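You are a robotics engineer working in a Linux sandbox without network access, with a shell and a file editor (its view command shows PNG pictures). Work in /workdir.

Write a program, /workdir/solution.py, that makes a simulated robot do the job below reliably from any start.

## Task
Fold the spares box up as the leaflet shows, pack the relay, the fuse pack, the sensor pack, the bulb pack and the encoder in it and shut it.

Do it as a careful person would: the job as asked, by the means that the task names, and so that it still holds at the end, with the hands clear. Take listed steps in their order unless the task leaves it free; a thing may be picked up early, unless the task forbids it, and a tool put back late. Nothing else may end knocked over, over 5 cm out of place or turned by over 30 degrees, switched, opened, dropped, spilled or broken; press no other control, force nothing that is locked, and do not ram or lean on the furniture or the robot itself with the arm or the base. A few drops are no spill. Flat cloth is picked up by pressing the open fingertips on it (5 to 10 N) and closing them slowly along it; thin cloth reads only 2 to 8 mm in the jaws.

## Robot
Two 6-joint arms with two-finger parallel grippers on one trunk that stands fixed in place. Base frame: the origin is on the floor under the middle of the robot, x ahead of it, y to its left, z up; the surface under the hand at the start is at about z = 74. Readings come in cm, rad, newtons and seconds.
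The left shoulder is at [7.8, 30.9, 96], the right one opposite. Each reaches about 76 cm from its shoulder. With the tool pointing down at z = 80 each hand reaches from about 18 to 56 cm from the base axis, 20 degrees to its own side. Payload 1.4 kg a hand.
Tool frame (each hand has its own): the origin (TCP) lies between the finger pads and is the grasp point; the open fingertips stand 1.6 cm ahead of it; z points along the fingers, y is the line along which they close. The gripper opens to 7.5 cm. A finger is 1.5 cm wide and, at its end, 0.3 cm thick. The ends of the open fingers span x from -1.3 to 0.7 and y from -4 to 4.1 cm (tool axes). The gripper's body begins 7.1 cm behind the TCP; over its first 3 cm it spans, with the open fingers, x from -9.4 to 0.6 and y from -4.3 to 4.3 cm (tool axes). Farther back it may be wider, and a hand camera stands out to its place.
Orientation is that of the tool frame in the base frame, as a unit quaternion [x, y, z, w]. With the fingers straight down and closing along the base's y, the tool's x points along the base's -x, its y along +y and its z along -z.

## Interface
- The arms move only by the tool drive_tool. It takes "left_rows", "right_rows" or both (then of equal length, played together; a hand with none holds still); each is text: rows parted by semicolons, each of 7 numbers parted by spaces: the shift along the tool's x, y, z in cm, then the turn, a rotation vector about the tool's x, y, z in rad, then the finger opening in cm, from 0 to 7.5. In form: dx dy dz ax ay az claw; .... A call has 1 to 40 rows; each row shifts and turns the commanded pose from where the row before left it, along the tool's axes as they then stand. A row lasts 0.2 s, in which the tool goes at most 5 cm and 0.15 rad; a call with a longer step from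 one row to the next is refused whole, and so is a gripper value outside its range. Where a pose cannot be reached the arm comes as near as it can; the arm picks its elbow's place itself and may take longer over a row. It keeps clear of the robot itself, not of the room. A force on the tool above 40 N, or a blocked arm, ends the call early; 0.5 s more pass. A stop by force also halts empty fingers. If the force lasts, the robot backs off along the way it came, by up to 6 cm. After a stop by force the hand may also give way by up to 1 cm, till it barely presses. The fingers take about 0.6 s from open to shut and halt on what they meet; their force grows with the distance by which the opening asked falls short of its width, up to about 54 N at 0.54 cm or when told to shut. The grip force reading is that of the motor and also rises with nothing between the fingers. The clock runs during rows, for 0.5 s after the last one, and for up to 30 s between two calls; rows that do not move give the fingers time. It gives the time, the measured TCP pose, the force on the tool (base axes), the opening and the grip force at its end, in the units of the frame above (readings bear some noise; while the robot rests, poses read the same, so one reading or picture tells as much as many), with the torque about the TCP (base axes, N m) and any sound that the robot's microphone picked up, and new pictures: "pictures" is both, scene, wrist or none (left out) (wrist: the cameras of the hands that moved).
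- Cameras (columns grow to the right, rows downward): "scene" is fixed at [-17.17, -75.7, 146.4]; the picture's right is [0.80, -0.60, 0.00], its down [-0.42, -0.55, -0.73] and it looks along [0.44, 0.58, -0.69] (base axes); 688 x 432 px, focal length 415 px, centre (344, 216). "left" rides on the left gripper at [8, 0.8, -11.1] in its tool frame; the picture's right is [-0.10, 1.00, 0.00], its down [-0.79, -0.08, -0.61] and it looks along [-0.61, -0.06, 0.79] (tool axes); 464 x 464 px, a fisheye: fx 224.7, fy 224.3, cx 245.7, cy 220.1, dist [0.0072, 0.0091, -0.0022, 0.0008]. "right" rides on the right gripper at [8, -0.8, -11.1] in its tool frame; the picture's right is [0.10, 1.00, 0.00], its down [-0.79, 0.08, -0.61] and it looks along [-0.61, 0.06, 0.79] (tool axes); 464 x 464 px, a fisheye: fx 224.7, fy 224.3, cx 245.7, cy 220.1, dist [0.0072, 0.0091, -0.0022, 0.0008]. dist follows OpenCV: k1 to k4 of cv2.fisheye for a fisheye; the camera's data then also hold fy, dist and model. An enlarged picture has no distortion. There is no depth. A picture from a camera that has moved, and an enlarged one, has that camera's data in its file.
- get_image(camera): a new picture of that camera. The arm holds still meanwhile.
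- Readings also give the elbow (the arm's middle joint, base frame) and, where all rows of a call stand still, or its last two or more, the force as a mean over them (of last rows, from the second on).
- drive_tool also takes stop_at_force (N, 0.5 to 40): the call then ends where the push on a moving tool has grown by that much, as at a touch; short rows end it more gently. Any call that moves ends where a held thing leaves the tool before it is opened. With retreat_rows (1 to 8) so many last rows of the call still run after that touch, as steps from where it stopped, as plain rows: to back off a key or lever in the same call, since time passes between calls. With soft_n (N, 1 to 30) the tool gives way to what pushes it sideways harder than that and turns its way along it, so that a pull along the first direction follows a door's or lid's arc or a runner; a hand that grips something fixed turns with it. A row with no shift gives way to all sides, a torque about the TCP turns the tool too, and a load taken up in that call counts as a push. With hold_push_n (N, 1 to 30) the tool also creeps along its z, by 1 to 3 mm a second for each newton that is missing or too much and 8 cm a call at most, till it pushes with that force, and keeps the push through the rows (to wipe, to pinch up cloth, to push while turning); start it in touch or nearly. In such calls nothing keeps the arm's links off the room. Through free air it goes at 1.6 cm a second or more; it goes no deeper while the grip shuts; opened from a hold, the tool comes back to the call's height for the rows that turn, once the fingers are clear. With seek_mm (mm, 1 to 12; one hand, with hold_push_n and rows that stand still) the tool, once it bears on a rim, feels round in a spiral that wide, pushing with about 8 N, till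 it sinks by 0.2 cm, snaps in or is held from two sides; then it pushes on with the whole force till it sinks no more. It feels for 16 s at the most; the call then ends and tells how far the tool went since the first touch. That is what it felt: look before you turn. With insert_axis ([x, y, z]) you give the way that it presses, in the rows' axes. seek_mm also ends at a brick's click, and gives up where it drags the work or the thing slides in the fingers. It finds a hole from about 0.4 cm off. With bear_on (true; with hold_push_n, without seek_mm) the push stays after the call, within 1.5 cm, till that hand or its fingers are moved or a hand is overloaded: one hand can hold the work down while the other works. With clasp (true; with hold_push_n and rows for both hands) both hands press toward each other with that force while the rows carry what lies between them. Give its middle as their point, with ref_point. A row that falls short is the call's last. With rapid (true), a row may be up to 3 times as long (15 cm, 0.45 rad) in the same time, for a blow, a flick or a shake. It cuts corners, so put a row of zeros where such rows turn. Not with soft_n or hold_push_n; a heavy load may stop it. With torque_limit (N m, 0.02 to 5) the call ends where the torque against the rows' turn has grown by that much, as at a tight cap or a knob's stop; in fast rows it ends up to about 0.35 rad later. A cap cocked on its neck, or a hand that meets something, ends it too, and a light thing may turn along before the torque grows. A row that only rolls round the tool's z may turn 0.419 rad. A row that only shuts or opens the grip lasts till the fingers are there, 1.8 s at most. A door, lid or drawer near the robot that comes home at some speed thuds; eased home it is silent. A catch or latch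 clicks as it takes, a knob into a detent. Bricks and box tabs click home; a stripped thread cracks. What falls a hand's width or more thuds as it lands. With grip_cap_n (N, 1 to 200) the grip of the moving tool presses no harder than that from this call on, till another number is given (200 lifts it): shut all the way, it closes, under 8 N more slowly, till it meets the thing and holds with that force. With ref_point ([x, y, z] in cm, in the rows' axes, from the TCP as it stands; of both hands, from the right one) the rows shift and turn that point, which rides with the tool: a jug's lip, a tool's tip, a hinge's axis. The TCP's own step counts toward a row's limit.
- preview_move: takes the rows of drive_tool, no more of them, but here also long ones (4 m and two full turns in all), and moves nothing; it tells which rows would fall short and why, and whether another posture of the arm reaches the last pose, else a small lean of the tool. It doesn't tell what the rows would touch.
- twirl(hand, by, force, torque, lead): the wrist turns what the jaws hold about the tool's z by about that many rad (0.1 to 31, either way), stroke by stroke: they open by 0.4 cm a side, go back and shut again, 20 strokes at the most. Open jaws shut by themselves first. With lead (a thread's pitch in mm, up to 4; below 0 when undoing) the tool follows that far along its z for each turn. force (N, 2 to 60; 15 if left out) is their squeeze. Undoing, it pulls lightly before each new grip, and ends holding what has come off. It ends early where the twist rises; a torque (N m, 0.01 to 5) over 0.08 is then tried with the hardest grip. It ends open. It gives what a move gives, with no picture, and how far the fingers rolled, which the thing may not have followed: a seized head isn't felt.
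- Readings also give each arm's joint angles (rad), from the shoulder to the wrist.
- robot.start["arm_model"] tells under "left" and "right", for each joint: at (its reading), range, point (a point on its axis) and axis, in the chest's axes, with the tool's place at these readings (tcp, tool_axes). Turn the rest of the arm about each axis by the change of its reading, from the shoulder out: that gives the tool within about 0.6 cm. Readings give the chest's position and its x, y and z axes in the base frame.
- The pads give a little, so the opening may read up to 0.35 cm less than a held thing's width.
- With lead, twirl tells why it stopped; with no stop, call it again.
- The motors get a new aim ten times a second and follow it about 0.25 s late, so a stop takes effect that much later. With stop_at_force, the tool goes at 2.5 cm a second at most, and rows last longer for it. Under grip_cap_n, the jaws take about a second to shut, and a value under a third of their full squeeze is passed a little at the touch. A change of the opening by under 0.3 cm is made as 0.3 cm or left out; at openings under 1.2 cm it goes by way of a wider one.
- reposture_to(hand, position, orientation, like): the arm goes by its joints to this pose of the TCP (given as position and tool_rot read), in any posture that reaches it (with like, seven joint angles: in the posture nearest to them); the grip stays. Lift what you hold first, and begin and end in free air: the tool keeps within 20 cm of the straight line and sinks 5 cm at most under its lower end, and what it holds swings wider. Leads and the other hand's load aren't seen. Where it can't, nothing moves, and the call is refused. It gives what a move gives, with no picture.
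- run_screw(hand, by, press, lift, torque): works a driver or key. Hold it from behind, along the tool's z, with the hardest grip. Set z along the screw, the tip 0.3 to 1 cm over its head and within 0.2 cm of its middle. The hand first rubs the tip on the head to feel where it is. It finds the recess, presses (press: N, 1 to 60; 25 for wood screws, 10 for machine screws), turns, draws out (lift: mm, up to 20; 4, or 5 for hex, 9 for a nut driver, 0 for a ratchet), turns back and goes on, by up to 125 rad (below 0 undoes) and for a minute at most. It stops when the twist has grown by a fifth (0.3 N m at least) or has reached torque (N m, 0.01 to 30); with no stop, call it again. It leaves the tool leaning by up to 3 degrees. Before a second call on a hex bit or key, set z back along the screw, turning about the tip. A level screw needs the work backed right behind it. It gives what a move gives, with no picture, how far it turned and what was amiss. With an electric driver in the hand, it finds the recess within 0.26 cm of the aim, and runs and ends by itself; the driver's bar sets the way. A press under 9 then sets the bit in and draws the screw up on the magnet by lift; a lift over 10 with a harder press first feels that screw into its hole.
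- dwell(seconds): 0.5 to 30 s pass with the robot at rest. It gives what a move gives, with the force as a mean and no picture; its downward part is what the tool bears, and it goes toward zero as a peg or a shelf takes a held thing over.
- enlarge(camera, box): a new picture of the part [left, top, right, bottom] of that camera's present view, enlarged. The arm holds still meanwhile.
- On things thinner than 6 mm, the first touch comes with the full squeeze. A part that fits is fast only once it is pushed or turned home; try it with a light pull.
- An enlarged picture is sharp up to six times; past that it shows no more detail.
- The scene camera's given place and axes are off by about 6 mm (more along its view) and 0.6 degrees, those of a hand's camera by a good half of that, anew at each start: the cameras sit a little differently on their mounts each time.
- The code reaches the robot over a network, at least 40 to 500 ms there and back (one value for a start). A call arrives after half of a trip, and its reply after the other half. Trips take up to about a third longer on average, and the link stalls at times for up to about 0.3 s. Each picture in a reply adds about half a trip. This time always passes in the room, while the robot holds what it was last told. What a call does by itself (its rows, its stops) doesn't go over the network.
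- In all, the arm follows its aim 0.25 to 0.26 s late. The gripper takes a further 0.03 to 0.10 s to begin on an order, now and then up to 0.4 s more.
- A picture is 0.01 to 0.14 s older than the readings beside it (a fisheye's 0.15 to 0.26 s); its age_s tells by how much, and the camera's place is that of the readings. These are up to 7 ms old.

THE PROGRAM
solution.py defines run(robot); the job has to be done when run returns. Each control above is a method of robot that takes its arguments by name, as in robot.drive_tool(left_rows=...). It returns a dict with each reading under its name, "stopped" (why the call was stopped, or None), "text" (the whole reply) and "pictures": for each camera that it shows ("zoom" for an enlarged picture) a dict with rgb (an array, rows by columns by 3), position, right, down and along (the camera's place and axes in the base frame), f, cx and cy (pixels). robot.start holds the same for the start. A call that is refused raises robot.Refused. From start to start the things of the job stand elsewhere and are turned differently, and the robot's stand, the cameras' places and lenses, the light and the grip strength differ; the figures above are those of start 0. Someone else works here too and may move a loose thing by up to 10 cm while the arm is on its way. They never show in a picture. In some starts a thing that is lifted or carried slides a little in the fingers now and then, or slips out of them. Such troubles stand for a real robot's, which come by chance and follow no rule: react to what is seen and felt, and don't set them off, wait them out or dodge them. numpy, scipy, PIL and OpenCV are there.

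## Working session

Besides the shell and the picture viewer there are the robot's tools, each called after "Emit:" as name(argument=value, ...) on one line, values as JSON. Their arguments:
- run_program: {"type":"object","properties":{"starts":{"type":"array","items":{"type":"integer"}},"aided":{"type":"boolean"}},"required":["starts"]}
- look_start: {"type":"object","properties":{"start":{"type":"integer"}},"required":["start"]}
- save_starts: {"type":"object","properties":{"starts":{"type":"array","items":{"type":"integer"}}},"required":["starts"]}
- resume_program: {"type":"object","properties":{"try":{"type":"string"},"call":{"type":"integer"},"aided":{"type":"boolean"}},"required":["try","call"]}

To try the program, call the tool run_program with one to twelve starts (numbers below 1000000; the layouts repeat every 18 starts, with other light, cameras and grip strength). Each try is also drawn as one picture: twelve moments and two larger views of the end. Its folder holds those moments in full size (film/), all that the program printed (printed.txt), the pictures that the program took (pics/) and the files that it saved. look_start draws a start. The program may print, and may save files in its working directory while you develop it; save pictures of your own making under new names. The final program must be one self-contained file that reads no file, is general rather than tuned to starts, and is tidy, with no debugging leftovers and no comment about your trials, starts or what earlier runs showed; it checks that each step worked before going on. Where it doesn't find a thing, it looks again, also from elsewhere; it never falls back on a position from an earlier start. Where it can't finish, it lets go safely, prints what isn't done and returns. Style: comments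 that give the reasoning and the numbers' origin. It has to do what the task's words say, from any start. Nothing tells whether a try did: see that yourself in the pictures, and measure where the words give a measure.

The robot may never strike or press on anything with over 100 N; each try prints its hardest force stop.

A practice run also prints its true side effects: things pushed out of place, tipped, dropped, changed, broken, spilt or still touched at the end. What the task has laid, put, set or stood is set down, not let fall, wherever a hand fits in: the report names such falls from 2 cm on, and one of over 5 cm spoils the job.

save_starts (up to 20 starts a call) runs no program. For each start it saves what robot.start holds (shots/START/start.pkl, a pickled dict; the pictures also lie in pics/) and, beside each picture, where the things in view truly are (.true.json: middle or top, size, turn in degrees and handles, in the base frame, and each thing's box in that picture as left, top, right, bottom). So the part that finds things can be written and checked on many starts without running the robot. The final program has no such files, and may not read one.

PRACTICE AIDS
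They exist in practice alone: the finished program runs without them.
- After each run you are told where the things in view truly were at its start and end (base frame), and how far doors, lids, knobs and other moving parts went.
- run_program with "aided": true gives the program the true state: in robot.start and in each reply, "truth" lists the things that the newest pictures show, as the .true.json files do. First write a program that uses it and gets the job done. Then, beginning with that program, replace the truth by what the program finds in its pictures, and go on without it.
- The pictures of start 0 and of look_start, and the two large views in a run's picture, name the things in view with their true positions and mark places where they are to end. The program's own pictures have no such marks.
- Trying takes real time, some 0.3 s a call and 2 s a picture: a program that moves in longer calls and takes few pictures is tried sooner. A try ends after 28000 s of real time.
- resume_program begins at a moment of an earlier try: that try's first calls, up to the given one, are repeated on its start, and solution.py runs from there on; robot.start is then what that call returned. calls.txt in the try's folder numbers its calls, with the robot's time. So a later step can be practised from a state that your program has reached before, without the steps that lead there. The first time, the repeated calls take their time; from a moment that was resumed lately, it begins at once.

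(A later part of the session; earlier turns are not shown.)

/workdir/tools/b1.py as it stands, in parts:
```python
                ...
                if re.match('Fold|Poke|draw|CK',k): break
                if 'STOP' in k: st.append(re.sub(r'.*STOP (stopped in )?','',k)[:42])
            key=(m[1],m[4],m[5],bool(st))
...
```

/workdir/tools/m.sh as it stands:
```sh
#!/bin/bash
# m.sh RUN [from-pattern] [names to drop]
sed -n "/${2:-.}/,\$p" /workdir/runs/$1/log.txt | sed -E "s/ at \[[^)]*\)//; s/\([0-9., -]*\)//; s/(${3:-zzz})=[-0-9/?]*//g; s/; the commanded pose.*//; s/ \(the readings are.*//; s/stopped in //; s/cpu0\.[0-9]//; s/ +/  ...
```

```bash
cd /workdir; tools/m.sh 049_start1 'CK .* s3' 'Lbe|Rbe|Lwing|Rwing' | cut -c1-200
```

```text
CK 287 s3 699s
 cpu 30
===== raising the front wall and locking it over the ears
('Fold', 'top', 0, 49, 'right', 1, 0) None cost 2.2
 look[289 704s] r ok d [-0.02 0.05 -0.03] -0.2 Rside=72/72 Rfe=79/80 Lside=78/75 Lfe=79/80 
 edge 6.90: in [-1.31 0.38 -0.36] out [ 5.54 0.33 -0.6 ] tilt -2.1 op 6.86 g12 F [-1 -1 26]
 bent: in [-2.72 -0.97 -0.51] out [ 1.12 -0.31 2.66] tilt 39.7 op 5.02 g0 F [-11 -2 32]
 look[300 739s] r ok d [-2.57 0.56 -0.05] 1.6 top=2/2 inner=4/-1 Rside=72/72 Rfe=79/79 Lside=79/82 Lfe=79/80 
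('Fold', 'top', 0, 49, 'right', 1, 0) None cost 2.3
 edge 6.90: in [-1.28 0.09 -0.29] out [ 5.51 0.02 -0.54] tilt -2.1 op 6.80 g11 F [-2 -1 26]
 [306] STOP row 11 (right hand): the held thing left the tool
 bent: in [-1.68 0.9 -0.36] out [1.69 0.72 3.16] tilt 46.3 op 4.88 g0 F [-5 1 27]
 look[311 777s] r ok d [-0.08 0.51 0.03] -0.2 top=4/1 inner=-2/-1 Rside=72/72 Rfe=78/79 Lside=80/81 Lfe=79/78 
 FAILED the top does not stay up
 look[314 784s] r ok d [-0.04 0.23 -0.02] -0.2 top=1/1 inner=-2/-1? Rside=73/72 Rfe=79/79 Lside=82/81 Lfe=78/78 
('Fold', 'top', 1, 49, 'right', 1, -15) None cost 4.0
 look[316 791s] r ok d [ 0.02 -0.2 0.01] 0.1 top=2/1 inner=-2/-1 Rside=72/72 Rfe=78/79 Lside=82/81 Lfe=78/78 
 edge 6.90: in [-1.05 0.9 -0.23] out [ 5.64 0.93 -0.45] tilt -1.8 op 6.70 g10 F [-1 0 28]
 bent: in [-0.76 0.56 -0.25] out [2.76 0.52 3.69] tilt 48.1 op 5.28 g20 F [-4 1 26]
 look[327 827s] r ok d [ 0.12 0.77 -0.01] -0.5 top=16/22 inner=10/-1 Rside=72/72 Rfe=78/79 Lside=83/81 Lfe=78/78 
 plan: here None there 5.4 ('Roll', 2, -50, 'left', 1, -30)
carry encoder ('Carry', 'left', 0, -15, 3) [50.92 1.48] -> [25. -2.5]
 seen off by [0.11 0.32] 0
 width 3.66 tip [ 0.32 -0.1 0.2 ]
 put off by [ 0.03 -0.58]
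draw ('Hold', 'right side', 'right', -3, 1, 0, 0.0, 2.2) [ 41. -17.5] -180
 look[360 902s] r ok d [0.35 0.2 0.04] 0.8 top=16/22 inner=10/-1 Rside=73/72 Rfe=78/79 Lside=82/81 Lfe=77/78 
 look[370 916s] r ok d [-0.2 0.11 -0.06] 0.8 top=16/22 inner=10/-1 Rside=75/80 Rfe=78/79 Lside=83/81 Lfe=77/78 
('Roll', 2, -50, 'left', 1, -30) ('Hold', 'left side', 'right', 3, 1, 0, 18.0, 2.2) cost 3.5
('Roll', 2, -50, 'left', 1, -30) ('Hold', 'left side', 'right', 3, 1, 0, 18.0, 2.2) cost 3.5
 look[379 937s] r ok d [0.21 0.08 0.04] -0.3 top=16/22 inner=10/-1 Rside=80/80? Rfe=78/79 Lside=83/81 Lfe=78/78 
 look[384 945s] l ok d [ 0.22 0.19 -0.01] -0.2 top=13/22 inner=7/-1 Rside=79/80? Rfe=78/79 Lside=83/90 Lfe=78/78 
 [387] STOP row 4 (left hand): the force on the tool passed its limit at 40 N
 under: in [11.55 0.4 0.7 ] out [11.55 0.4 0.7 ] tilt -49.2 op 0.00 g0 F [0 0 0]
 up: in [0.44 0.34 6.3 ] out [5.24 0.64 1.93] tilt -40.8 op 6.50 g1 F [-2 9 1]
 goal 47 at 25 lag -0.5 off [ 0.33 -2.89 -3.36] fw -0.5 op 6.0 g2
 goal 47 at 25 lag -0.6 off [ 0.52 -2.19 -2.88] fw -1.3 op 5.8 g3
 goal 47 at 47 lag -0.5 off [ 0.46 -1.88 -2.52] fw -1.9 op 5.8 g3
 goal 68 at 68 lag -1.0 off [ 0.3 -2.29 -1.97] fw -3.1 op 5.2 g4
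 goal 89 at 89 lag -1.9 off [ 0.31 -2.85 -1.93] fw -5.0 op 4.2 g5
 goal 110 at 110 lag -1.8 off [ 0.33 -2.35 -1.01] fw -5.0 op 4.2 g6
 goal 132 at 132 lag -1.8 off [ 0.28 -1.96 -0.68] fw -5.0 op 3.4 g6
 goal 153 at 153 lag -1.7 off [ 0.37 -1.65 -0.51] fw -5.0 op 2.5 g6
 goal 162 at 162 lag -1.6 off [ 0.38 -1.56 -0.47] fw -5.0 op 2.1 g6
 squeeze -8 1.6 0 200: in [1.7 0.45 0.98] out [1.93 0.46 0.97] tilt -1.3 op 0.23 g51 F [1 0 4]
 FAILED the front wall is not between the fingers
 look[410 991s] r ok d [0.42 2.35 0.03] 1.6 front=8/6 top=25/46 inner=24/1 Rside=80/79 Rfe=78/79 Lside=83/82 Lfe=78/80 cpu2.6
('Roll', 2, -50, 'left', 1, -30) ('Hold', 'left side', 'right', 3, 1, 0, 18.0, 2.2) cost 5.6
 look[412 997s] r ok d [-0.1 0.25 -0.03] -0.4 front=8/6 top=25/46 inner=24/1 Rside=80/79 Rfe=78/79 Lside=83/82 Lfe=79/80? 
('Roll', 2, -50, 'left', 1, -30) ('Hold', 'left side', 'right', 3, 1, 0, 18.0, 2.2) cost 6.0
 look[421 1013s] r ok d [ 0.01 -0.39 0.04] -0.1 front=8/6 top=25/46 inner=24/1 Rside=83/80? Rfe=79/79 Lside=82/81 Lfe=79/80 
 look[427 1022s] l ok d [-0.15 0.53 -0.12] 0.1 front=7/6 top=24/46 inner=23/1 Rside=79/80? Rfe=79/79 Lside=83/90 Lfe=79/80 
 under: in [7.34 0.72 3.28] out [7.61 0.72 2.95] tilt -51.5 op 0.43 g0 F [-3 4 3]
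 up: in [0.51 0.38 4.56] out [5.18 0.71 1.07] tilt -35.1 op 5.84 g2 F [-4 13 2]
 goal 70 at 49 lag -2.1 off [ 0.51 -3.83 -3.68] fw -2.6 op 5.1 g2
 [433] STOP row 5 (left hand): the arm was blocked
 FAILED the left hand was stopped at the front
 look[445 1055s] r ok d [0.25 0.59 0.1 ] 1.7 front=7/6 top=26/46 inner=24/1 Rside=80/79 Rfe=78/79 Lside=83/82 Lfe=79/80 cpu2.8
 plan: here None there 6.8 ('Roll', 0, -50, 'left', 1, -15)
carry relay ('Carry', 'left', 0, 30, 3) [36.68 10.39] -> [60. 7.5]
 seen off by [-0.12 0.41] 6
 width 2.74 tip [ 0.32 -0.34 0.31]
 put off by [-0.25 -0.99]
draw ('Hold', 'right side', 'right', 3, -1, 0, 0.0, 2.2) [ 42.5 -10. ] -159
 look[470 1108s] r ok d [-0.06 -0.08 -0.04] -0.0 front=7/6 top=26/46 inner=24/1 Rside=80/79 Rfe=79/79 Lside=83/82 Lfe=80/80? 
 look[479 1122s] r ok d [-0.14 0.06 0.01] -0.1 front=7/6 top=26/46 inner=24/1 Rside=80/80 Rfe=79/79 Lside=83/81 Lfe=80/80? 
('Roll', 0, -50, 'left', 1, -15) ('Hold', 'right side', 'right', 3, 1, -36, 18.0, 2.2) cost 5.5
('Roll', 0, -50, 'left', 1, -15) ('Hold', 'right side', 'right', 3, 1, -36, 18.0, 2.2) cost 5.5
 look[489 1143s] r ok d [ 0.56 0.03 -0.06] 0.1 front=7/5 top=26/46 inner=25/1 Rside=81/80 Rfe=79/79 Lside=84/81? Lfe=80/80 
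 look[494 1151s] l ok d [0.41 0.26 0.02] -0.6 front=5/5 top=25/46 inner=24/1 Rside=83/91 Rfe=79/79 Lside=84/81? Lfe=79/80 
 under: in [7.65 0.52 3.03] out [7.75 0.52 2.9 ] tilt -51.1 op 0.17 g0 F [-2 2 2]
 up: in [0.67 0.13 4.25] out [5.34 0.41 0.8 ] tilt -35.7 op 5.81 g2 F [-6 11 1]
 goal 72 at 51 lag -2.2 off [ 0.08 -4.27 -3.75] fw -2.7 op 4.9 g2
 goal 72 at 51 lag -1.8 off [-0.35 -3.36 -3. ] fw -4.8 op 5.0 g4
 [502] STOP row 3 (left hand): the arm was blocked
 FAILED the left hand was stopped at the front
 look[514 1186s] r ok d [0.01 0.37 0.05] -1.3 front=8/6 top=27/46 inner=24/1 Rside=81/80 Rfe=79/80 Lside=83/81 Lfe=80/80 cpu2.9
('Roll', -2, -50, 'left', 1, -15) ('Hold', 'right side', 'right', 3, 1, -36, 18.0, 2.2) cost 6.4
 look[516 1192s] r ok d [0.03 0.31 0.02] -0.2 front=8/6 top=26/46 inner=24/1 Rside=81/80 Rfe=79/80 Lside=82/81 Lfe=79/80 
('Roll', -2, -50, 'left', -1, -15) ('Hold', 'left side', 'right', 3, -1, 36, 18.0, 2.2) cost 7.0
 look[526 1212s] r ok d [ 0.23 0.13 -0. ] -1.1 front=7/6 top=26/46 inner=24/1 Rside=84/80? Rfe=79/80 Lside=85/81 Lfe=79/80 
 look[532 1222s] l ok d [ 0.67 0.02 -0.06] -0.9 front=7/6 top=26/46 inner=24/1 Rside=83/80? Rfe=79/80 Lside=88/89 Lfe=79/79 
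 under: in [6.9 0.09 3.54] out [7.14 0.07 3.22] tilt -52.2 op 0.40 g0 F [-1 4 3]
 up: in [ 0.56 -0.4 4.18] out [ 5.17 -0.07 0.82] tilt -35.2 op 5.71 g2 F [-5 9 0]
 goal 72 at 51 lag -2.2 off [-0.22 -4.06 -3.64] fw -2.6 op 5.0 g2
 goal 72 at 72 lag -1.8 off [-0.17 -2.97 -2.85] fw -4.8 op 5.0 g4
 [540] STOP row 5 (left hand): the arm was blocked
 FAILED the left hand was stopped at the front
 look[552 1260s] r ok d [-0.43 1.56 0.07] 0.5 front=7/6 top=27/46 inner=24/1 Rside=81/79 Rfe=79/79 Lside=85/82 Lfe=80/80 cpu2.1
('Roll', 2, -50, 'left', -1, 0) ('Hold', 'left side', 'right', 3, -1, 36, 18.0, 2.2) cost 8.1
 look[554 1270s] r ok d [0.06 0.32 0.01] -0.4 front=7/6 top=27/46 inner=24/1 Rside=80/79 Rfe=79/79 Lside=84/82 Lfe=79/80 
 plan: here 8.8 there 7.5 ('Roll', -2, -50, 'left', 1, -15)
draw ('Hold', 'right side', 'right', 0, 1, 0, 0.0, 2.2) [ 41. -10.] -166
 look[571 1299s] r ok d [ 0.17 -0.07 0.08] -0.1 front=7/6 top=27/46 inner=24/1 Rside=81/80 Rfe=79/79 Lside=83/81? Lfe=79/80 
('Roll', -2, -50, 'left', 1, -15) ('Hold', 'right side', 'right', 3, 1, -36, 18.0, 2.2) cost 7.1
 look[575 1308s] r ok d [-0.19 0.25 -0.08] -0.5 front=8/6 top=27/46 inner=24/1 Rside=80/80 Rfe=79/79 Lside=83/81? Lfe=79/80 
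 look[581 1317s] l ok d [ 0.25 0.12 -0.11] -0.8 front=5/6 top=26/46 inner=22/1 Rside=83/90 Rfe=79/79 Lside=84/81? Lfe=79/80 
 under: in [7.22 0.29 3.3 ] out [7.42 0.28 3.04] tilt -51.5 op 0.33 g0 F [-2 3 2]
 up: in [-0.09 -0.73 5.03] out [ 4.46 -0.49 1.53] tilt -36.9 op 5.74 g2 F [-4 11 1]
 goal 72 at 51 lag -1.8 off [-0.68 -3.38 -3.05] fw -2.2 op 5.0 g3
 goal 72 at 72 lag -1.6 off [-0.94 -2.86 -2.62] fw -4.1 op 5.0 g4
 goal 93 at 93 lag -0.9 off [-1.14 -2.12 -0.84] fw -5.0 op 4.5 g6
 goal 114 at 114 lag -0.7 off [-1.13 -1.73 -0.01] fw -5.0 op 4.1 g6
 goal 135 at 135 lag -0.8 off [-1.08 -1.47 0.38] fw -5.0 op 3.5 g7
 [592] STOP row 3 (left hand): the held thing left the tool
 goal 156 at 156 lag -1.3 off [-0.85 -1.57 0.37] fw -5.0 op 2.3 g8
 [595] STOP row 1 (left hand): the held thing left the tool
 goal 162 at 162 lag -1.5 off [-0.61 -1.51 -0.19] fw -5.0 op 1.8 g11
 squeeze -8 1.6 0 200: in [ 1.74 -0.92 1.32] out [ 2.14 -0.93 1.3 ] tilt -2.3 op 0.40 g14 F [4 4 6]
 squeeze 0 1.6 0 200: in [ 1.71 -0.87 1.47] out [ 2.11 -0.87 1.5 ] tilt 3.7 op 0.40 g13 F [-4 16 3]
 squeeze 0 0.5 20 10: in [ 1.88 -0.51 -0.09] out [ 2.28 -0.52 -0.05] tilt 5.0 op 0.40 g9 F [ 0 10 22]
 squeeze 0 0.5 20 6: in [ 1.88 -0.51 -0.09] out [ 2.28 -0.52 -0.05] tilt 5.0 op 0.40 g10 F [ 0 10 22]
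 squeeze 0 0.5 14 40: in [ 1.9 -0.53 0.04] out [ 2.16 -0.54 0.07] tilt 5.0 op 0.26 g51 F [-2 13 15]
 FAILED the front wall is not between the fingers
 look[613 1377s] l ok d [0.28 2.16 0.1 ] -4.0 front=5/5 top=37/56 inner=23/1 Rside=81/80 Rfe=78/80 Lside=83/81 Lfe=79/79 cpu2.9
('Roll', 0, -50, 'left', 1, -30) ('Hold', 'left side', 'right', 3, 1, 12, 18.0, 2.2) cost 8.7
 look[616 1396s] r ok d [ 0.08 -0.17 0.03] 0.3 front=6/5 top=37/56 inner=23/1 Rside=80/80 Rfe=79/80 Lside=83/81? Lfe=79/79? 
('Roll', 0, -50, 'left', 1, -30) ('Hold', 'left side', 'right', 3, -1, 24, 18.0, 2.2) cost 8.7
 look[626 1420s] r ok d [0.06 0.02 0. ] -0.3 front=6/5 top=37/56 inner=23/1 Rside=84/80? Rfe=79/80 Lside=83/81 Lfe=79/79 
 look[632 1428s] l ok d [ 0.78 -0.19 -0.09] 1.2 front=6/5 top=36/56 inner=22/1 Rside=84/80? Rfe=79/80 Lside=84/89 Lfe=78/79 
 under: in [6.81 0.59 3.59] out [7.21 0.59 3.1 ] tilt -51.5 op 0.63 g0 F [-2 3 4]
 up: in [0.27 0.3 3.96] out [4.57 0.58 0.96] tilt -33.2 op 5.25 g1 F [-5 14 4]
 goal 81 at 81 lag -2.8 off [ 0.49 -3.8 -3.4 ] fw -3.3 op 4.7 g2
 goal 102 at 102 lag -2.8 off [ 0.78 -3.01 -2.23] fw -5.0 op 4.3 g4
 goal 123 at 123 lag -2.3 off [ 0.75 -2.2 -1.36] fw -5.0 op 3.9 g5
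 goal 144 at 144 lag -2.3 off [ 0.66 -1.93 -1.22] fw -5.0 op 2.9 g6
 goal 162 at 162 lag -1.7 off [ 0.63 -1.54 -0.9 ] fw -5.0 op 2.0 g6
 squeeze -8 1.6 0 200: in [1.76 0.6 0.98] out [1.99 0.6 0.97] tilt -1.7 op 0.23 g51 F [ 1 -1 5]
 FAILED the front wall is not between the fingers
 look[652 1467s] r ok d [-0.42 2.53 0.09] 1.0 front=10/6 top=31/56 inner=28/1 Rside=81/79 Rfe=78/79 Lside=84/82 Lfe=79/80 cpu2.4
('Roll', 0, -50, 'left', -1, -15) ('Hold', 'left side', 'right', 3, -1, 36, 18.0, 2.2) cost 10.1
 look[654 1479s] r ok d [ 0.13 0.12 -0.05] -0.1 front=9/6 top=32/56 inner=28/1 Rside=80/79 Rfe=78/79 Lside=83/82 Lfe=79/80 
('Roll', 0, -50, 'left', -1, -15) ('Hold', 'left side', 'right', 3, -1, 36, 18.0, 2.2) cost 10.0
 look[663 1504s] r ok d [0.15 0.11 0.06] -0.4 front=7/6 top=31/56 inner=28/1 Rside=83/80? Rfe=78/79 Lside=86/81 Lfe=79/80 
 look[668 1513s] l ok d [ 0.6 0.26 -0.04] -0.2 front=7/6 top=31/56 inner=27/1 Rside=83/80? Rfe=78/79 Lside=88/90 Lfe=79/79 
 under: in [6.07 0.28 4.29] out [6.76 0.24 3.41] tilt -52.7 op 1.12 g0 F [-2 4 5]
 up: in [ 0.24 -0.24 4.12] out [4.47 0.05 1.09] tilt -34.7 op 5.21 g3 F [-3 11 4]
 goal 81 at 59 lag -2.8 off [-0.05 -3.9 -3.48] fw -3.3 op 4.7 g2
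 goal 81 at 81 lag -2.4 off [-0.02 -3.26 -2.97] fw -5.0 op 4.7 g4
 goal 102 at 102 lag -2.1 off [ 0.09 -2.58 -1.56] fw -5.0 op 4.2 g5
 goal 123 at 123 lag -2.2 off [ 0.1 -2.38 -1.14] fw -5.0 op 3.8 g6
 goal 144 at 144 lag -2.2 off [ 0.14 -2.21 -0.78] fw -5.0 op 2.9 g6
 [680] STOP row 2 (left hand): the held thing left the tool
 goal 162 at 162 lag -2.3 off [ 0.29 -2. -1.4 ] fw -5.0 op 1.9 g8
 squeeze -8 1.6 0 200: in [1.79 0.37 0.59] out [2.02 0.38 0.58] tilt -2.6 op 0.23 g51 F [-1 2 4]
 FAILED the front wall is not between the fingers
 look[694 1563s] r ok d [-0.46 2.3 0.08] 0.3 front=8/5 top=33/60 inner=30/1 Rside=80/79 Rfe=78/79 Lside=85/82 Lfe=80/80 cpu2.0
('Roll', 0, -50, 'left', -1, -15) ('Hold', 'left side', 'right', 3, -1, 36, 18.0, 2.2) cost 11.8
 look[696 1575s] r ok d [ 0.14 0.11 -0.06] -0.2 front=8/5 top=33/60 inner=30/1 Rside=80/79 Rfe=78/79 Lside=84/82 Lfe=79/80 
 plan: here 11.7 there 10.5 ('Roll', -2, -50, 'left', -1, 0)
carry encoder ('Carry', 'left', 0, -15, 3) [24.57 -2.11] -> [40. 10.]
 seen off by [-0.1 -0.11] 0
 width 3.66 tip [ 0.83 -0.04 0.71]
 put off by [-0.51 0.58]
draw ('Hold', 'right side', 'right', -3, 1, 0, 0.0, 2.2) [ 39.5 -15. ] -159
 look[722 1632s] r ok d [ 0.07 -0.95 0.01] -0.6 front=7/5 top=32/52 inner=29/0 Rside=81/80 Rfe=78/79 Lside=83/81 Lfe=79/80 
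 look[732 1646s] r ok d [ 0.11 -0.14 0.02] 0.3 front=7/5 top=32/52 inner=29/0 Rside=81/80 Rfe=78/79 Lside=82/81 Lfe=79/80 
('Roll', -2, -50, 'left', -1, 0) ('Hold', 'left side', 'right', 3, -1, 36, 18.0, 2.2) cost 8.8
 look[736 1662s] r ok d [-0.19 0.13 -0.01] -0.7 front=6/5 top=32/52 inner=29/0 Rside=80/80? Rfe=78/79 Lside=85/81 Lfe=79/80 
 look[741 1670s] l ok d [ 0.55 0.11 -0.02] -0.2 front=7/5 top=32/52 inner=29/0 Rside=81/80? Rfe=78/79 Lside=88/90 Lfe=79/80 
 under: in [6.59 0.59 3.35] out [7.07 0.57 2.76] tilt -51.5 op 0.76 g0 F [ 0 1 -3]
 up: in [-0.63 -0.05 5.15] out [3.52 0.13 2.1 ] tilt -36.3 op 5.15 g2 F [-4 11 1]
 goal 82 at 82 lag -1.9 off [ 0.02 -3.06 -2.36] fw -2.3 op 4.5 g1
 goal 104 at 82 lag 3.4 off [0.69 3.5 2.64] fw 1.8 op 4.2 g0
 goal 104 at 104 lag -1.2 off [ 1.29 -0.23 -1.18] fw 0.3 op 4.2 g0
 goal 125 at 125 lag -0.4 off [-0.04 0.06 -0.58] fw -0.2 op 3.6 g0
 goal 146 at 140 lag 0.4 off [-0.46 0.7 -0.26] fw 0.3 op 2.8 g0
 goal 162 at 159 lag 0.3 off [-0.33 0.41 -0.25] fw 0.7 op 1.9 g0
 goal 162 at 162 lag 0.1 off [-0.22 0.16 -0.28] fw 0.8 op 1.9 g0
 squeeze -8 1.6 0 200: in [-2.82 0.21 2.03] out [-2.82 0.21 2.03] tilt -12.3 op 0.00 g38 F [ 4 -5 -2]
 FAILED the front wall is not between the fingers
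 proceed(job,k);print('ALL DONE');builtins.print('ALL DONE',job.hands.clicks)
 step
 self.until(lambda: self.box["front"] >= 80 and (hands.clicks >= 2 or len(presses) > 5), once, review, 8)
 step
 self.roll
 self.rock(way)
 squeeze(*stage)
 raise Failed("the front wall is not between the fingers")
<run_path>.Failed: the front wall is not between the fingers

END 1709s
```

```bash
cd /workdir; sed -n '/^class Way/,/^class Poke/p' src/h_ways.py; sed -n '/^class Roll/,/^class Seat/p' src/h_ways.py
```

```text
class Way:
    """One way to do a step: the hand, and its key poses and openings in the frame of the box or item. The hand has to
    keep off the box but for the panels in `ignores`. It bears with `force`, or with `least` if it can't do more, on
    the points in `stands`, which need the table under them."""
    cost, force, least, stands, ignores = 0.0, 0.0, 0.0, np.zeros((1, 3)), []
    sweeps = []                        # angles that the creases pass, at which the box must not meet the hand that holds it
    shared = None                      # how many of the key poses that hand stays for, if not for all


def combinations(kind, *fixed, **choices):
    """A way for each combination of the choices, which also serves as its key."""
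    ways = []
    for values in itertools.product(*choices.values()):
        ways.append(kind(*fixed, **dict(zip(choices, values))))
        ways[-1].key = (kind.__name__, *values)
    return ways


def bearing(deg):
    """Unit vectors in a crease's frame, at these angles up from the flat panel."""
    return np.stack([cos(deg), 0 * cos(deg), sin(deg)], -1)


def strip(wall, top, up, bend, out):
    """The point `out` cm along the panel beyond a wall and its top, with the wall at `up` and the rest bent by `bend`."""
    return wall * bearing(up) + top * bearing(up + bend / 2) + out * bearing(up + bend)


class Astride(Way):
    """A hand astride a crease, `station` cm from its middle, closing across it. `sign` says which way round the hand
    is, and `lean` how far it leans along the crease. The crease's frame has x out along the flat panel and z up."""
    CHOICES = dict(hand=HANDS, sign=[1, -1], lean=[-30, -15, 0, 15, 30])

    def __init__(self, name, hand, station, sign, lean):
        self.name, self.hand, self.sign, self.lean, self.cost = name, hand, sign, lean, abs(lean) / 30
        k = NAMES.index(name)
        out, along = np.cross(Z, AXIS[k]), station + 22 * ("wing" in name)
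        self.frame = pose(np.column_stack([out, np.cross(Z, out), Z]), PIVOT[k] + abs(AXIS[k]) * along)

    def finger(self, opening, side):
        """The tip of the outer (1) or inner (-1) finger, in the tool frame."""
        return TIP + np.asarray(side * self.sign * opening / 2)[..., None] * Y

    def at(self, tilt, opening, x, z, side=-1):
        """The pose with that finger's tip at (x, z) of the crease's frame. A positive tilt raises the outer finger."""
        R = turn(Y, -np.asarray(tilt, float)) @ turn(X, self.lean) @ frame(-Z, self.sign * Y)
        place = np.asarray(x)[..., None] * X + (np.asarray(z)[..., None] + .5 * abs(sin(self.lean))) * Z
        return self.frame @ placed(R, place, self.finger(np.asarray(opening, float), side))


class Fold(Astride):
    """One finger pins the card inside the crease, the other works the flap from outside, up to a tilt of `tilt`.
    The two creases of the front wall's top bend as one."""
    force, least = 26.0, 20.0          # with less, the flap levers the pinned panel off the table
    GAP = .6                           # between the outer pad and the flap's edge, for the hand to come down
    HOOKS = 27                         # the angle from which the flap's edge slides up a closing pad (friction 0.5)

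    def __init__(self, box, name, hand, station, sign, lean, tilt):
        super().__init__(name, hand, station, sign, lean)
        self.creases, outer = ("top,inner", "inner") if name == "top" else (name, name)
        x = np.arange(3, 6, .02)
        self.length = x[_inside(NAMES.index(outer), apply(self.frame, x[:, None] * X)) > 0].max()
        self.angle, self.tilt = box[self.creases], tilt
        self.inset = min(5.6, OPEN - self.GAP - self.length * max(cos(self.angle), 0))
        self.cost += (49 - tilt) / 15 if self.angle < self.HOOKS else abs(42 - tilt) / 15
        # To reach the edge of a flat flap, the outer finger goes down on the table. The pad begins 0.5 cm from the
        # finger's corner on the side of the tool's -x, so a lean to that side lifts the pad off the edge.
        self.level = -3.5 * (self.angle < 10)
        self.cost += (self.angle < 10) * (2.5 if sign * lean > 0 else .5 * bool(lean))
        # The last pose is for a look at the flap's inner face: from straight above, a standing flap is seen edge-on.
        self.openings, over = np.array([OPEN, OPEN, 6, 3, OPEN, OPEN]), max(self.length * sin(self.angle), 2) + 2.5
        self.poses = self.at([-2, -2, tilt / 2, tilt, tilt, tilt / 2], self.openings, -self.inset, [over, .15, .15, .15, .15, 7])
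        self.stands = apply(self.frame, [[-self.inset, 0, 0], [0, 0, 0]])
        self.ignores = list(itertools.compress(NAMES, CARRIES[NAMES.index(name)]))


class Hold(Astride):
    """A grip on both faces of a standing wall, `height` cm up: to draw the box over the table, or to hold it down
    with that wall upright."""

    def __init__(self, name, hand, station, sign, lean, force=0.0, height=2.2):
        super().__init__(name, hand, station, sign, lean)
        self.openings, self.force, self.least = np.array([5, 5, 0]), force, .6 * force
        self.poses = self.at(0, 0, np.array([.8, .8, 0]) if name != "front" else -.34, np.array([6.5, height, height]))
        self.leant = self.at(-3, 0, .1, height + .2)
        self.ignores, self.stands = ROLLED if name == "front" else [name], apply(self.frame, [[-1, 0, 0]]) * (force > 0)


class Press(Way):
    """Shut fingers that press on a spot by the lowest corner of their end, to pin the box while the other hand works.
    They lean out from the arm's foot and to one side, and are rolled from the middle of the wrist's range."""
    CHOICES = dict(hand=HANDS, lean=[-15, 0, 15, 30, 42], side=[-32, -16, 0, 16, 32], roll=[-90, -45, 0, 45, 90])

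    def __init__(self, arms, base, force, spot, hand, lean, side, roll):
        self.hand, self.force, self.least, self.stands, self.openings = hand, force, .6 * force, np.array([spot]), np.zeros(2)
        self.ignores = ROLLED if spot[2] > 1 else []
        self.out = base[:3, :3].T @ unit((apply(base, spot) - arms[hand].foot) * [1, 1, 0])
        R = turn(self.out, side) @ turn(np.cross(self.out, Z), lean) @ frame(-Z, -self.out) @ turn(Z, roll)
        self.point = END - np.clip(8 * R[2], -1, 1) * [.75, .3, 0]
        self.poses = placed(R, self.stands + [[0, 0, 6], [0, 0, 0]], self.point)
        # The nearer to the box's middle, the less the box tends to turn about the fingers.
        self.cost = norm(self.stands[0]) / 8 + np.hypot(lean, side) / 40


class Seat(Way):
    """Shut fingers press on the top of the rolled wall, with the 1.5 cm of their ends across it."""
    force, least, ignores = 24.0, 18.0, ROLLED

    def __init__(self, hand, station, sign, lean):
        self.hand, self.stands, self.openings, self.cost = hand, np.array([[station, -7.7, 4.95]]), np.zeros(2), abs(lean) / 20
        self.poses = placed(turn(Y, lean) @ frame(-Z, sign * Y), self.stands + [[0, 0, 5], [0, 0, 0]], END)


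class Poke(Way):
class Roll(Astride):
    """A fingertip gets under the raised edge of the front strip, pushes it up till the wall stands, and bends the inner
    wall over and down. The other finger then meets it from outside the front wall."""
    WALL, TOP, INNER, OVERLAP = 4.79, .68, 4.67, 1.47
    ignores, sweeps = FRONT, [{"front": 90, "top": half, "inner": half} for half in (15, 30, 45, 60)]

    def __init__(self, box, hand, station, sign, lean, tilt):
        super().__init__("front", hand, station, sign, lean)
        first, rise = np.clip(box["top,inner"], 0, 150), np.arange(np.clip(box["front"] - 6, 0, 84), 90, 3)
        self.angles = bend = np.r_[first + 0 * rise, np.linspace(first, 180, int((180 - first) / 3) + 1)]
        up, self.bent = np.r_[rise, np.full(len(bend) - len(rise), 90)], len(rise)
        # The edge rides on the finger's back, which is 22 degrees steeper than the finger, till the strip is steeper still.
        edge, back = strip(self.WALL, self.TOP, up, bend, self.INNER), 112 + tilt
        tips = edge - self.OVERLAP * bearing(np.maximum(up + bend, back)) + .3 * bearing(np.maximum(up + np.minimum(bend, 120), back) - 90)
        tips[:, 2] = np.maximum(tips[:, 2], .35)
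        tilts = np.maximum(np.interp(bend, [0, 60, 90, 160], [tilt, max(tilt, -42), -30, 0]) + up - 90, tilt)
        # The outer fingertip stays 1 cm below the front wall's top. Once the push on the strip is downward, it has to
        # hold that wall against the ears, or the strip would come to lie on them.
        claws = np.maximum((np.where(up < 90, .15, np.interp(bend, [55, 90], [1, .15])) - (tips * bearing(up - 90)).sum(1)) / np.maximum(sin(up - tilts), .3),
                           ((tips * bearing(up)).sum(1) - 3.8) / np.maximum(-cos(up - tilts), .1))
        self.claws = np.clip(claws, 0, np.where(bend > 90, OPEN, np.clip((tips[:, 2] - 2.5) / sin(-tilt), 0, OPEN)))
        self.path, self.points = self.at(tilts, self.claws, tips[:, 0], tips[:, 2]), self.finger(self.claws, -1)
        self.ahead = rotate(self.frame, bearing(up + bend + 90))
        # While the edge rides on the finger, friction lifts it, and that needs a push along the strip.
        rising = (np.interp(up + bend, [first, first + 9], [-.5, 1.5])[:, None] * bearing(up + bend + 90) -
                  np.interp(up + bend, [back, back + 25], [4, 0])[:, None] * bearing(up + bend / 2) +
                  np.interp(first, [45, 90], [0, 3.5]) * bearing(up + 90))
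        self.touch = 3 * (edge[0, 2] < 2.6)                # under a low edge, the finger slides along the table
        inward, down = (np.interp(bend, [0, 15, 45, 90, 135, 180], f) for f in ([1.5, 3.5, 2.5, 3, 2.5, 1.5], [0, 0, 1, 5, 6, 4]))
        self.pushes = rotate(self.frame, np.where(up[:, None] < 90, rising, -np.c_[inward, 0 * bend, down]))
        start = tips[0] + 1.5 * bearing(max(up[0] + first, 90) - 90)
        claw, now = min(self.claws[0] + 2.5 * (first > 60), OPEN), strip(self.WALL, self.TOP, box["front"], first, self.INNER)
        entry = self.at(tilts[0], claw, max(now[0] + 2, start[0]), np.array([max(now[2], start[2], 3) + 3, start[2]]))
        keys = np.r_[0, self.bent // 2, np.linspace(self.bent, len(bend) - 1, 5).astype(int)]
        self.poses = np.concatenate([entry, self.path[keys], self.at([10], 0, -.34, 1.8)])
        self.openings, self.cost = np.r_[claw, claw, self.claws[keys], 0], self.cost + (50 + tilt) / 20


class Raise(Hold):
    """A grip on the lid's flap or one of its wings, which swings the lid and the back wall up as one piece."""
    ANGLE = 56

    def __init__(self, box, name, hand, station, sign, lean):
        super().__init__(name, hand, station, sign, lean)
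        swing = lambda deg: about(PIVOT[NAMES.index("back")], X, deg)
        self.angles = np.arange(self.ANGLE, min(box["back"], 40), -1.5)[::-1]
        self.path, self.claws, self.points = swing(self.angles) @ self.poses[2], 0 * self.angles, np.tile(TIP, (len(self.angles), 1))
        # A slight pull along the lid keeps its own crease straight.
        self.ahead, self.pushes = rotate(swing(self.angles), Z), rotate(swing(self.angles), [0, 2, 3])
        self.rest = swing(.6 * (self.ANGLE - 14)) @ self.poses[2]
        self.poses = np.concatenate([inv(box.base) @ box.panels()[NAMES.index("lid")] @ self.poses, self.path[[len(self.path) // 2, -1]]])
        self.openings = np.r_[self.openings, 0, 0]


class Shut(Astride):
    """The outer finger gets under the raised lid, pushes it up and bends it over the box. From ALONE degrees on, its
    push holds the box down by itself. The flap, whose crease can't be set beyond 90 degrees, would land on the front
    wall at LANDS degrees, so from NEAR on the inner finger stands before it, ready to tuck it in."""
    WALL, LID, LEVER, ALONE, NEAR, LANDS = 4.84, 15.32, 10.5, 51, 69, 77
    ignores, shared, touch, sweeps = NAMES, 7, 0, [{"back": 90, "lid": lid} for lid in (20, 32, 44, ALONE + 3)]

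    def __init__(self, box, hand, station, sign, lean, tilt):
        super().__init__("back", hand, station, sign, lean)
        alone = box["back,lid"] > 90 + self.ALONE - 4      # a lid that has stayed this far down is met from above
        first, rise = np.clip(box["lid"], 0, (self.NEAR if alone else self.ALONE) - 3), np.arange(np.clip(box["back"], 0, 84) - 3, 90, 3)
        self.angles = bend = np.r_[first + 0 * rise, np.arange(90, first, -1.5)[::-1]]
        up, self.bent = np.r_[rise, np.full(len(bend) - len(rise), 90)], len(rise)
        edge, slope = strip(self.WALL, 0, up, bend, self.LID), up + bend
        # The lid's edge rides on the finger's pad till the lid is the steeper of the two.
        inset = np.interp(slope, [50, 90], [2.2, self.LID - self.LEVER])
        self.tips = edge - inset[:, None] * bearing(np.maximum(slope, 90 + tilt)) + .2 * bearing(slope - 90)
        tilts = np.interp(slope - 90, [0, 35, 50, 75, 84], [tilt, max(tilt, -34), -20, -5, -10])
        self.claws = np.full(len(bend), OPEN)
        self.path, self.points = self.at(tilts, OPEN, self.tips[:, 0], self.tips[:, 2], 1), self.finger(self.claws, 1)
        self.ahead = rotate(self.frame, bearing(slope + 90))
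        self.pushes = 2 * self.ahead
        last = [self.tuck(self.NEAR, OPEN), self.tuck(self.LANDS + 3, 4), self.path[-1]]
        if alone:
            self.shared, self.poses = 0, np.array([raised(self.path[0], 8), self.path[0], *last])
        else:
            entry = raised(self.path[:1], -.5) @ pose(p=[[0, 0, -9], [0, 0, -2]])
            self.poses = np.array([*entry, *self.path[np.r_[0, self.bent // 2, self.bent, np.searchsorted(bend, [33, self.ALONE])]], *last])
        self.openings = np.r_[np.full(len(self.poses) - 2, OPEN), 4, OPEN]
        self.cost += (50 + tilt) / 20

    def tuck(self, lid, opening):
        """The outer finger on the lid at this angle, and the hand tilted so that the inner one just clears the front wall."""
        x, _, z = self.tips[np.searchsorted(self.angles, lid)]
        return self.at(min(lid - 60, 14), opening, x, z, 1)


class Carry(Way):
    """A grip on an item, across its width or its length, with `spare` cm more opening than it needs. The hand leans
    only about the line along which it closes, so that both fingertips stay equally low, 0.45 cm over the table."""
    stands = NOTHING

    def __init__(self, item, hand, lengthwise, lean, spare):
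        self.hand, self.width, self.cost = hand, item.size[1 - lengthwise], abs(lean) / 30 + lengthwise + (3 - spare) / 2
        heights = .45 + .75 * abs(sin(lean)) + .8 * cos(lean) + np.array([7.5, 3, 0])
        self.poses = placed(turn(Z, 90 * lengthwise) @ turn(Y, lean) @ frame(-Z, X), np.outer(heights, Z), END - .8 * Z)
        self.openings = np.full(3, min(self.width + spare, OPEN))


class Rake(Press):
    """Shut fingers press on an item that no grip can get at, and slide it by `shift`."""
    CHOICES = dict(hand=HANDS, lean=[-20, 0, 20, 45, 54, 62], side=range(-48, 49, 16), roll=range(-90, 91, 45))

    def __init__(self, arms, item, shift, **slant):
        super().__init__(arms, item.T, 6.0, (0, 0, item.size[2]), **slant)
        self.shift, self.ignores = shift, []
        # The hand comes in from the side that the item is to go to, where there is room.
        self.poses, self.openings = pose(p=np.outer([.5, 0, 1, 1], shift)) @ self.poses[[0, 1, 1, 0]], np.zeros(4)
        self.stands = np.array([1.4 * self.shift])
```

```bash
cd /workdir; for s in 0 2 4 5 6 7 8 9 10 11 12; do echo "=== $s"; sed -n '/===== raising the front/,/CK .* s4/p' runs/049_start$s/log.txt | grep -E "^\('Roll|under:|up:|STOP|FAILED|top=" | sed -E "s/ at \[[^)]*\)//; s/\([0-9., -]*\)//; s/(Lbe|Rbe|Rfe|Lfe|Rside|Lside)=[-0-9/?]*//g; s/; the commanded pose.*//; s/ \(the readings are.*//; s/stopped in //; s/cpu[0-9]\.[0-9]//; s/ +/ /g" | awk '/under:/{print last2; print lastroll; print; n++; next} /^\(.Roll/{lastroll=$0; next} /look\[/{last2=$0; next} {if(n<3) print}' | head -12 | cut -c1-150; done
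```

```text
=== 0
 [328] STOP row 3 (left hand): the force on the tool passed its limit at 40 N
 look[323 774s] l ok d [-0.13 0.55 0.18] -0.5 top=13/22 inner=10/2 
('Roll', 2, -50, 'left', 1, -30) ('Hold', 'left side', 'right', 3, 1, 0, 18.0, 2.2) cost 3.2
 under: in [11.52 0.41 0.79] out [11.52 0.41 0.79] tilt -49.3 op 0.00 g0 F [0 1 2]
 up: in [-1.88 0.13 8.05] out [2.46 0.13 3.37] tilt -47.2 op 6.38 g0 F [0 5 0]
 [335] STOP row 3 (left hand): the held thing left the tool
 [338] STOP row 2 (left hand): the held thing left the tool
 [341] STOP row 1 (left hand): the held thing left the tool
 [346] STOP row 9 (left hand): the force on the tool passed its limit at 40 N
=== 2
 look[320 785s] l ok d [ 0.35 0.55 -0.05] 0.3 top=16/27 inner=11/-1 
('Roll', 2, -50, 'left', 1, 0) ('Hold', 'right side', 'right', 3, 1, -36, 18.0, 2.2) cost 3.6
 under: in [8.63 0.05 1.33] out [8.63 0.05 1.33] tilt -51.1 op 0.00 g42 F [-2 3 3]
 up: in [-1.64 0.37 7.87] out [2.66 0.3 3.27] tilt -46.9 op 6.30 g0 F [-3 3 -2]
 [330] STOP row 3 (left hand): the held thing left the tool
 [332] STOP row 2 (left hand): the held thing left the tool
 [334] STOP row 2 (left hand): the held thing left the tool
 FAILED the left hand was stopped at the front
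 look[354 848s] l ok d [-0. 0.12 -0.16] 0.0 front=55/52 top=41/57 inner=28/11 
('Roll', -2, -50, 'left', 1, -15) ('Hold', 'right side', 'right', 3, 1, -36, 18.0, 2.2) cost 4.4
 under: in [1.48 0.12 8.29] out [ 5.35 -0. 3.31] tilt -52.5 op 6.30 g0 F [-2 2 1]
 up: in [-3.91 -0.17 8.31] out [-0.23 -0.28 4.84] tilt -43.7 op 5.05 g56 F [-2 5 6]
=== 4
 [305] STOP row 16 (right hand): the held thing left the tool
 [375] STOP row 4 (left hand): the force on the tool passed its limit at 40 N
 look[370 841s] l ok d [0.12 0.4 0.05] -0.3 top=13/24 inner=13/2 
('Roll', 2, -50, 'left', 1, -30) ('Hold', 'left side', 'right', 3, 1, 0, 18.0, 2.2) cost 3.3
 under: in [9.04 1.33 0.69] out [9.04 1.33 0.69] tilt -49.5 op 0.00 g0 F [0 0 1]
 up: in [-1.21 0.54 6.78] out [3.27 0.72 2.25] tilt -44.5 op 6.37 g0 F [ 1 6 -1]
 [384] STOP row 2 (left hand): the held thing left the tool
 [387] STOP row 1 (left hand): the held thing left the tool
=== 5
 look[337 807s] l ok d [ 0.15 -0.92 -0.11] 0.2 top=15/21 inner=9/2 
('Roll', -2, -50, 'left', 1, -30) ('Hold', 'left side', 'right', 3, -1, 36, 18.0, 2.2) cost 4.3
 under: in [10.01 0.67 0.08] out [10.01 0.67 0.08] tilt -50.2 op 0.00 g30 F [ 7 2 -2]
 up: in [-1.67 0.42 7.79] out [2.58 0.38 2.99] tilt -48.8 op 6.41 g0 F [ 4 0 -2]
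 [347] STOP row 3 (left hand): the held thing left the tool
 [350] STOP row 2 (left hand): the held thing left the tool
 [352] STOP row 3 (left hand): the held thing left the tool
 [353] STOP row 5 (left hand): the held thing left the tool
 [354] STOP row 3 (left hand): the held thing left the tool
 FAILED the left hand was stopped at the front
 [355] STOP row 1 (left hand): the held thing left the tool
 [356] STOP row 1 (left hand): the held thing left the tool
=== 6
 [278] STOP row 14 (left hand): the held thing left the tool
 [290] STOP row 13 (left hand): the held thing left the tool
 [304] STOP row 13 (left hand): the held thing left the tool
 [305] STOP row 1 (left hand): the held thing left the tool
 look[328 738s] l ok d [ 0.2 0.07 -0.04] -0.0 top=15/23 inner=11/2 
('Roll', -2, -50, 'left', 1, -30) ('Hold', 'left side', 'right', 3, -1, 36, 18.0, 2.2) cost 4.3
 under: in [8.73 1.28 0.42] out [8.73 1.28 0.42] tilt -50.0 op 0.00 g46 F [2 1 3]
 up: in [-0.05 0.3 6.89] out [4.52 0.6 2.35] tilt -43.3 op 6.44 g2 F [ 2 5 -4]
 FAILED the front wall is not between the fingers
 look[383 819s] l ok d [ 0.29 -0.09 -0.17] 0.8 front=11/11 top=22/39 inner=21/3 
('Roll', 0, -50, 'left', 1, -30) ('Hold', 'left side', 'right', 3, -1, 24, 18.0, 2.2) cost 4.6
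 under: in [6.89 0.93 3.02] out [7.14 0.93 2.71] tilt -51.6 op 0.40 g0 F [0 1 3]
=== 7
 look[288 749s] l ok d [ 0.35 -0.17 -0.08] -0.4 top=18/20 inner=11/7 
('Roll', 2, -50, 'left', 1, 0) ('Hold', 'right side', 'right', 3, 1, -36, 18.0, 2.2) cost 3.0
 under: in [9. 0.46 0.43] out [9. 0.46 0.43] tilt -49.2 op 0.00 g38 F [-2 2 2]
 up: in [-1.84 0.39 8.13] out [2.47 0.28 3.5 ] tilt -47.0 op 6.33 g0 F [-2 3 0]
 FAILED the front wall springs open
 look[325 831s] l ok d [ 0.74 0.06 -0.03] -0.5 front=48/51 top=59/46 inner=46/58 
('Roll', 0, -50, 'left', 1, -15) ('Hold', 'right side', 'right', 3, 1, -36, 18.0, 2.2) cost 4.3
 under: in [0.32 0.06 7.85] out [ 4.68 -0.25 2.02] tilt -53.9 op 7.29 g0 F [-4 3 4]
 up: in [-3.27 0.42 4.34] out [0.56 0.47 2.5 ] tilt -25.6 op 4.25 g0 F [-1 4 3]
=== 8
 look[303 694s] l ok d [-0.63 -0.46 0.02] -0.9 top=13/22 inner=12/2 
('Roll', -2, -50, 'left', 1, -30) ('Hold', 'left side', 'right', 3, -1, 36, 18.0, 2.2) cost 4.4
 under: in [10.04 0.37 -0.03] out [10.04 0.37 -0.03] tilt -49.1 op 0.00 g43 F [6 4 2]
 up: in [-1.8 -0.05 8.07] out [ 2.45 -0.14 3.37] tilt -48.4 op 6.34 g0 F [10 -2 -2]
 [315] STOP row 1 (left hand): the held thing left the tool
=== 9
 look[322 763s] l ok d [ 0.17 0.28 -0.05] -0.1 top=17/26 inner=14/5 
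('Roll', -2, -50, 'left', 1, -30) ('Hold', 'left side', 'right', 3, -1, 36, 18.0, 2.2) cost 4.4
 under: in [7.96 1.03 1.25] out [7.96 1.03 1.25] tilt -51.8 op 0.00 g0 F [2 2 2]
 up: in [-2.12 0.64 7.76] out [2.13 0.66 3.17] tilt -47.1 op 6.26 g0 F [ 2 1 -2]
 [332] STOP row 3 (left hand): the held thing left the tool
 [335] STOP row 2 (left hand): the held thing left the tool
 FAILED the front wall springs open
 look[364 841s] l ok d [ 0.05 0.1 -0.05] -0.3 front=52/52 top=45/46 inner=56/53 Lwing=0/1? 
('Roll', 0, -42, 'left', 1, -30) ('Hold', 'left side', 'right', 3, -1, 24, 18.0, 2.2) cost 5.1
 under: in [-0.59 -0.08 7.99] out [ 4.8 -0.53 2.78] tilt -46.0 op 7.51 g0 F [0 0 2]
 up: in [-3.44 0.2 4.34] out [0.3 0.23 2.61] tilt -24.6 op 4.12 g1 F [-2 4 1]
=== 10
 look[321 799s] l ok d [-0. 0. -0.1] 0.0 top=17/27 inner=11/1 
('Roll', 2, -50, 'left', 1, -30) ('Hold', 'left side', 'right', 3, -1, 12, 18.0, 2.2) cost 2.7
 under: in [ 8.47 0.97 -0.03] out [ 8.47 0.97 -0.03] tilt -49.6 op 0.00 g37 F [6 4 2]
 up: in [-2.39 -0.01 8.2 ] out [ 1.82 -0.07 3.52] tilt -48.3 op 6.29 g0 F [ 7 -2 -2]
 [331] STOP row 3 (left hand): the held thing left the tool
 [334] STOP row 2 (left hand): the held thing left the tool
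 [336] STOP row 3 (left hand): the held thing left the tool
 [338] STOP row 3 (left hand): the held thing left the tool
 FAILED the left hand was stopped at the front
 look[365 878s] l ok d [ 1.31 -0.31 -0. ] -0.3 front=49/51 top=36/57 inner=46/21 
('Roll', -2, -42, 'left', 1, -30) ('Hold', 'left side', 'right', 3, -1, 36, 18.0, 2.2) cost 5.4
 under: in [ 0.17 -0.03 9.1 ] out [ 4.64 -0.34 4.68] tilt -46.2 op 6.29 g0 F [ 2 -1 0]
=== 11
 [375] STOP row 4 (left hand): the force on the tool passed its limit at 40 N
 look[370 852s] l ok d [0.38 0.35 0.04] 0.1 top=14/22 inner=9/2 
('Roll', 2, -50, 'left', 1, -30) ('Hold', 'left side', 'right', 3, 1, 0, 18.0, 2.2) cost 4.3
 under: in [11.41 0.48 0.78] out [11.41 0.48 0.78] tilt -48.2 op 0.00 g0 F [0 1 1]
 up: in [0.36 0.02 6.12] out [5.17 0.33 1.9 ] tilt -39.7 op 6.41 g2 F [-3 10 3]
 FAILED the front wall is not between the fingers
 look[425 946s] l ok d [ 0.55 -0.27 -0.02] 0.0 front=11/8 top=25/44 inner=25/4 
('Roll', 0, -50, 'left', -1, 0) ('Hold', 'left side', 'right', 3, -1, 36, 18.0, 2.2) cost 5.1
 under: in [6.94 0.27 3.81] out [7.52 0.25 3.06] tilt -52.1 op 0.95 g0 F [-1 3 3]
 up: in [0.33 0.25 4.47] out [4.89 0.47 1.04] tilt -37.0 op 5.71 g2 F [-5 10 3]
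 FAILED the front wall is not between the fingers
 look[467 1019s] l ok d [ 1.19 -0.05 -0.15] 0.3 front=12/8 top=23/44 inner=22/4 
=== 12
 [323] STOP row 15 (right hand): the held thing left the tool
 [336] STOP row 15 (right hand): the held thing left the tool
 [394] STOP row 4 (left hand): the force on the tool passed its limit at 40 N
 look[390 1024s] l ok d [ 0.08 -0.62 -0.02] -0.1 top=15/24 inner=10/1 
('Roll', 2, -50, 'left', 1, 0) ('Hold', 'right side', 'right', 3, 1, -36, 18.0, 2.2) cost 3.0
 under: in [10.83 0.48 0.57] out [10.83 0.48 0.57] tilt -49.0 op 0.00 g0 F [-2 0 1]
 up: in [0.43 0.08 6.25] out [5.17 0.35 1.93] tilt -42.4 op 6.42 g1 F [-2 8 1]
 FAILED the front wall is not between the fingers
 look[427 1097s] l ok d [ 0.6 -0.38 0.25] -0.9 front=10/6 top=37/70 inner=33/2 
('Roll', 0, -50, 'left', 1, -15) ('Hold', 'right side', 'right', 3, 1, -36, 18.0, 2.2) cost 4.2
 under: in [5.93 0.51 4.56] out [7.33 0.49 2.8 ] tilt -51.7 op 2.24 g0 F [ 0 0 -3]
 up: in [-2.04 0.3 5.45] out [2.08 0.44 2.47] tilt -35.5 op 5.09 g1 F [-2 5 2]
```

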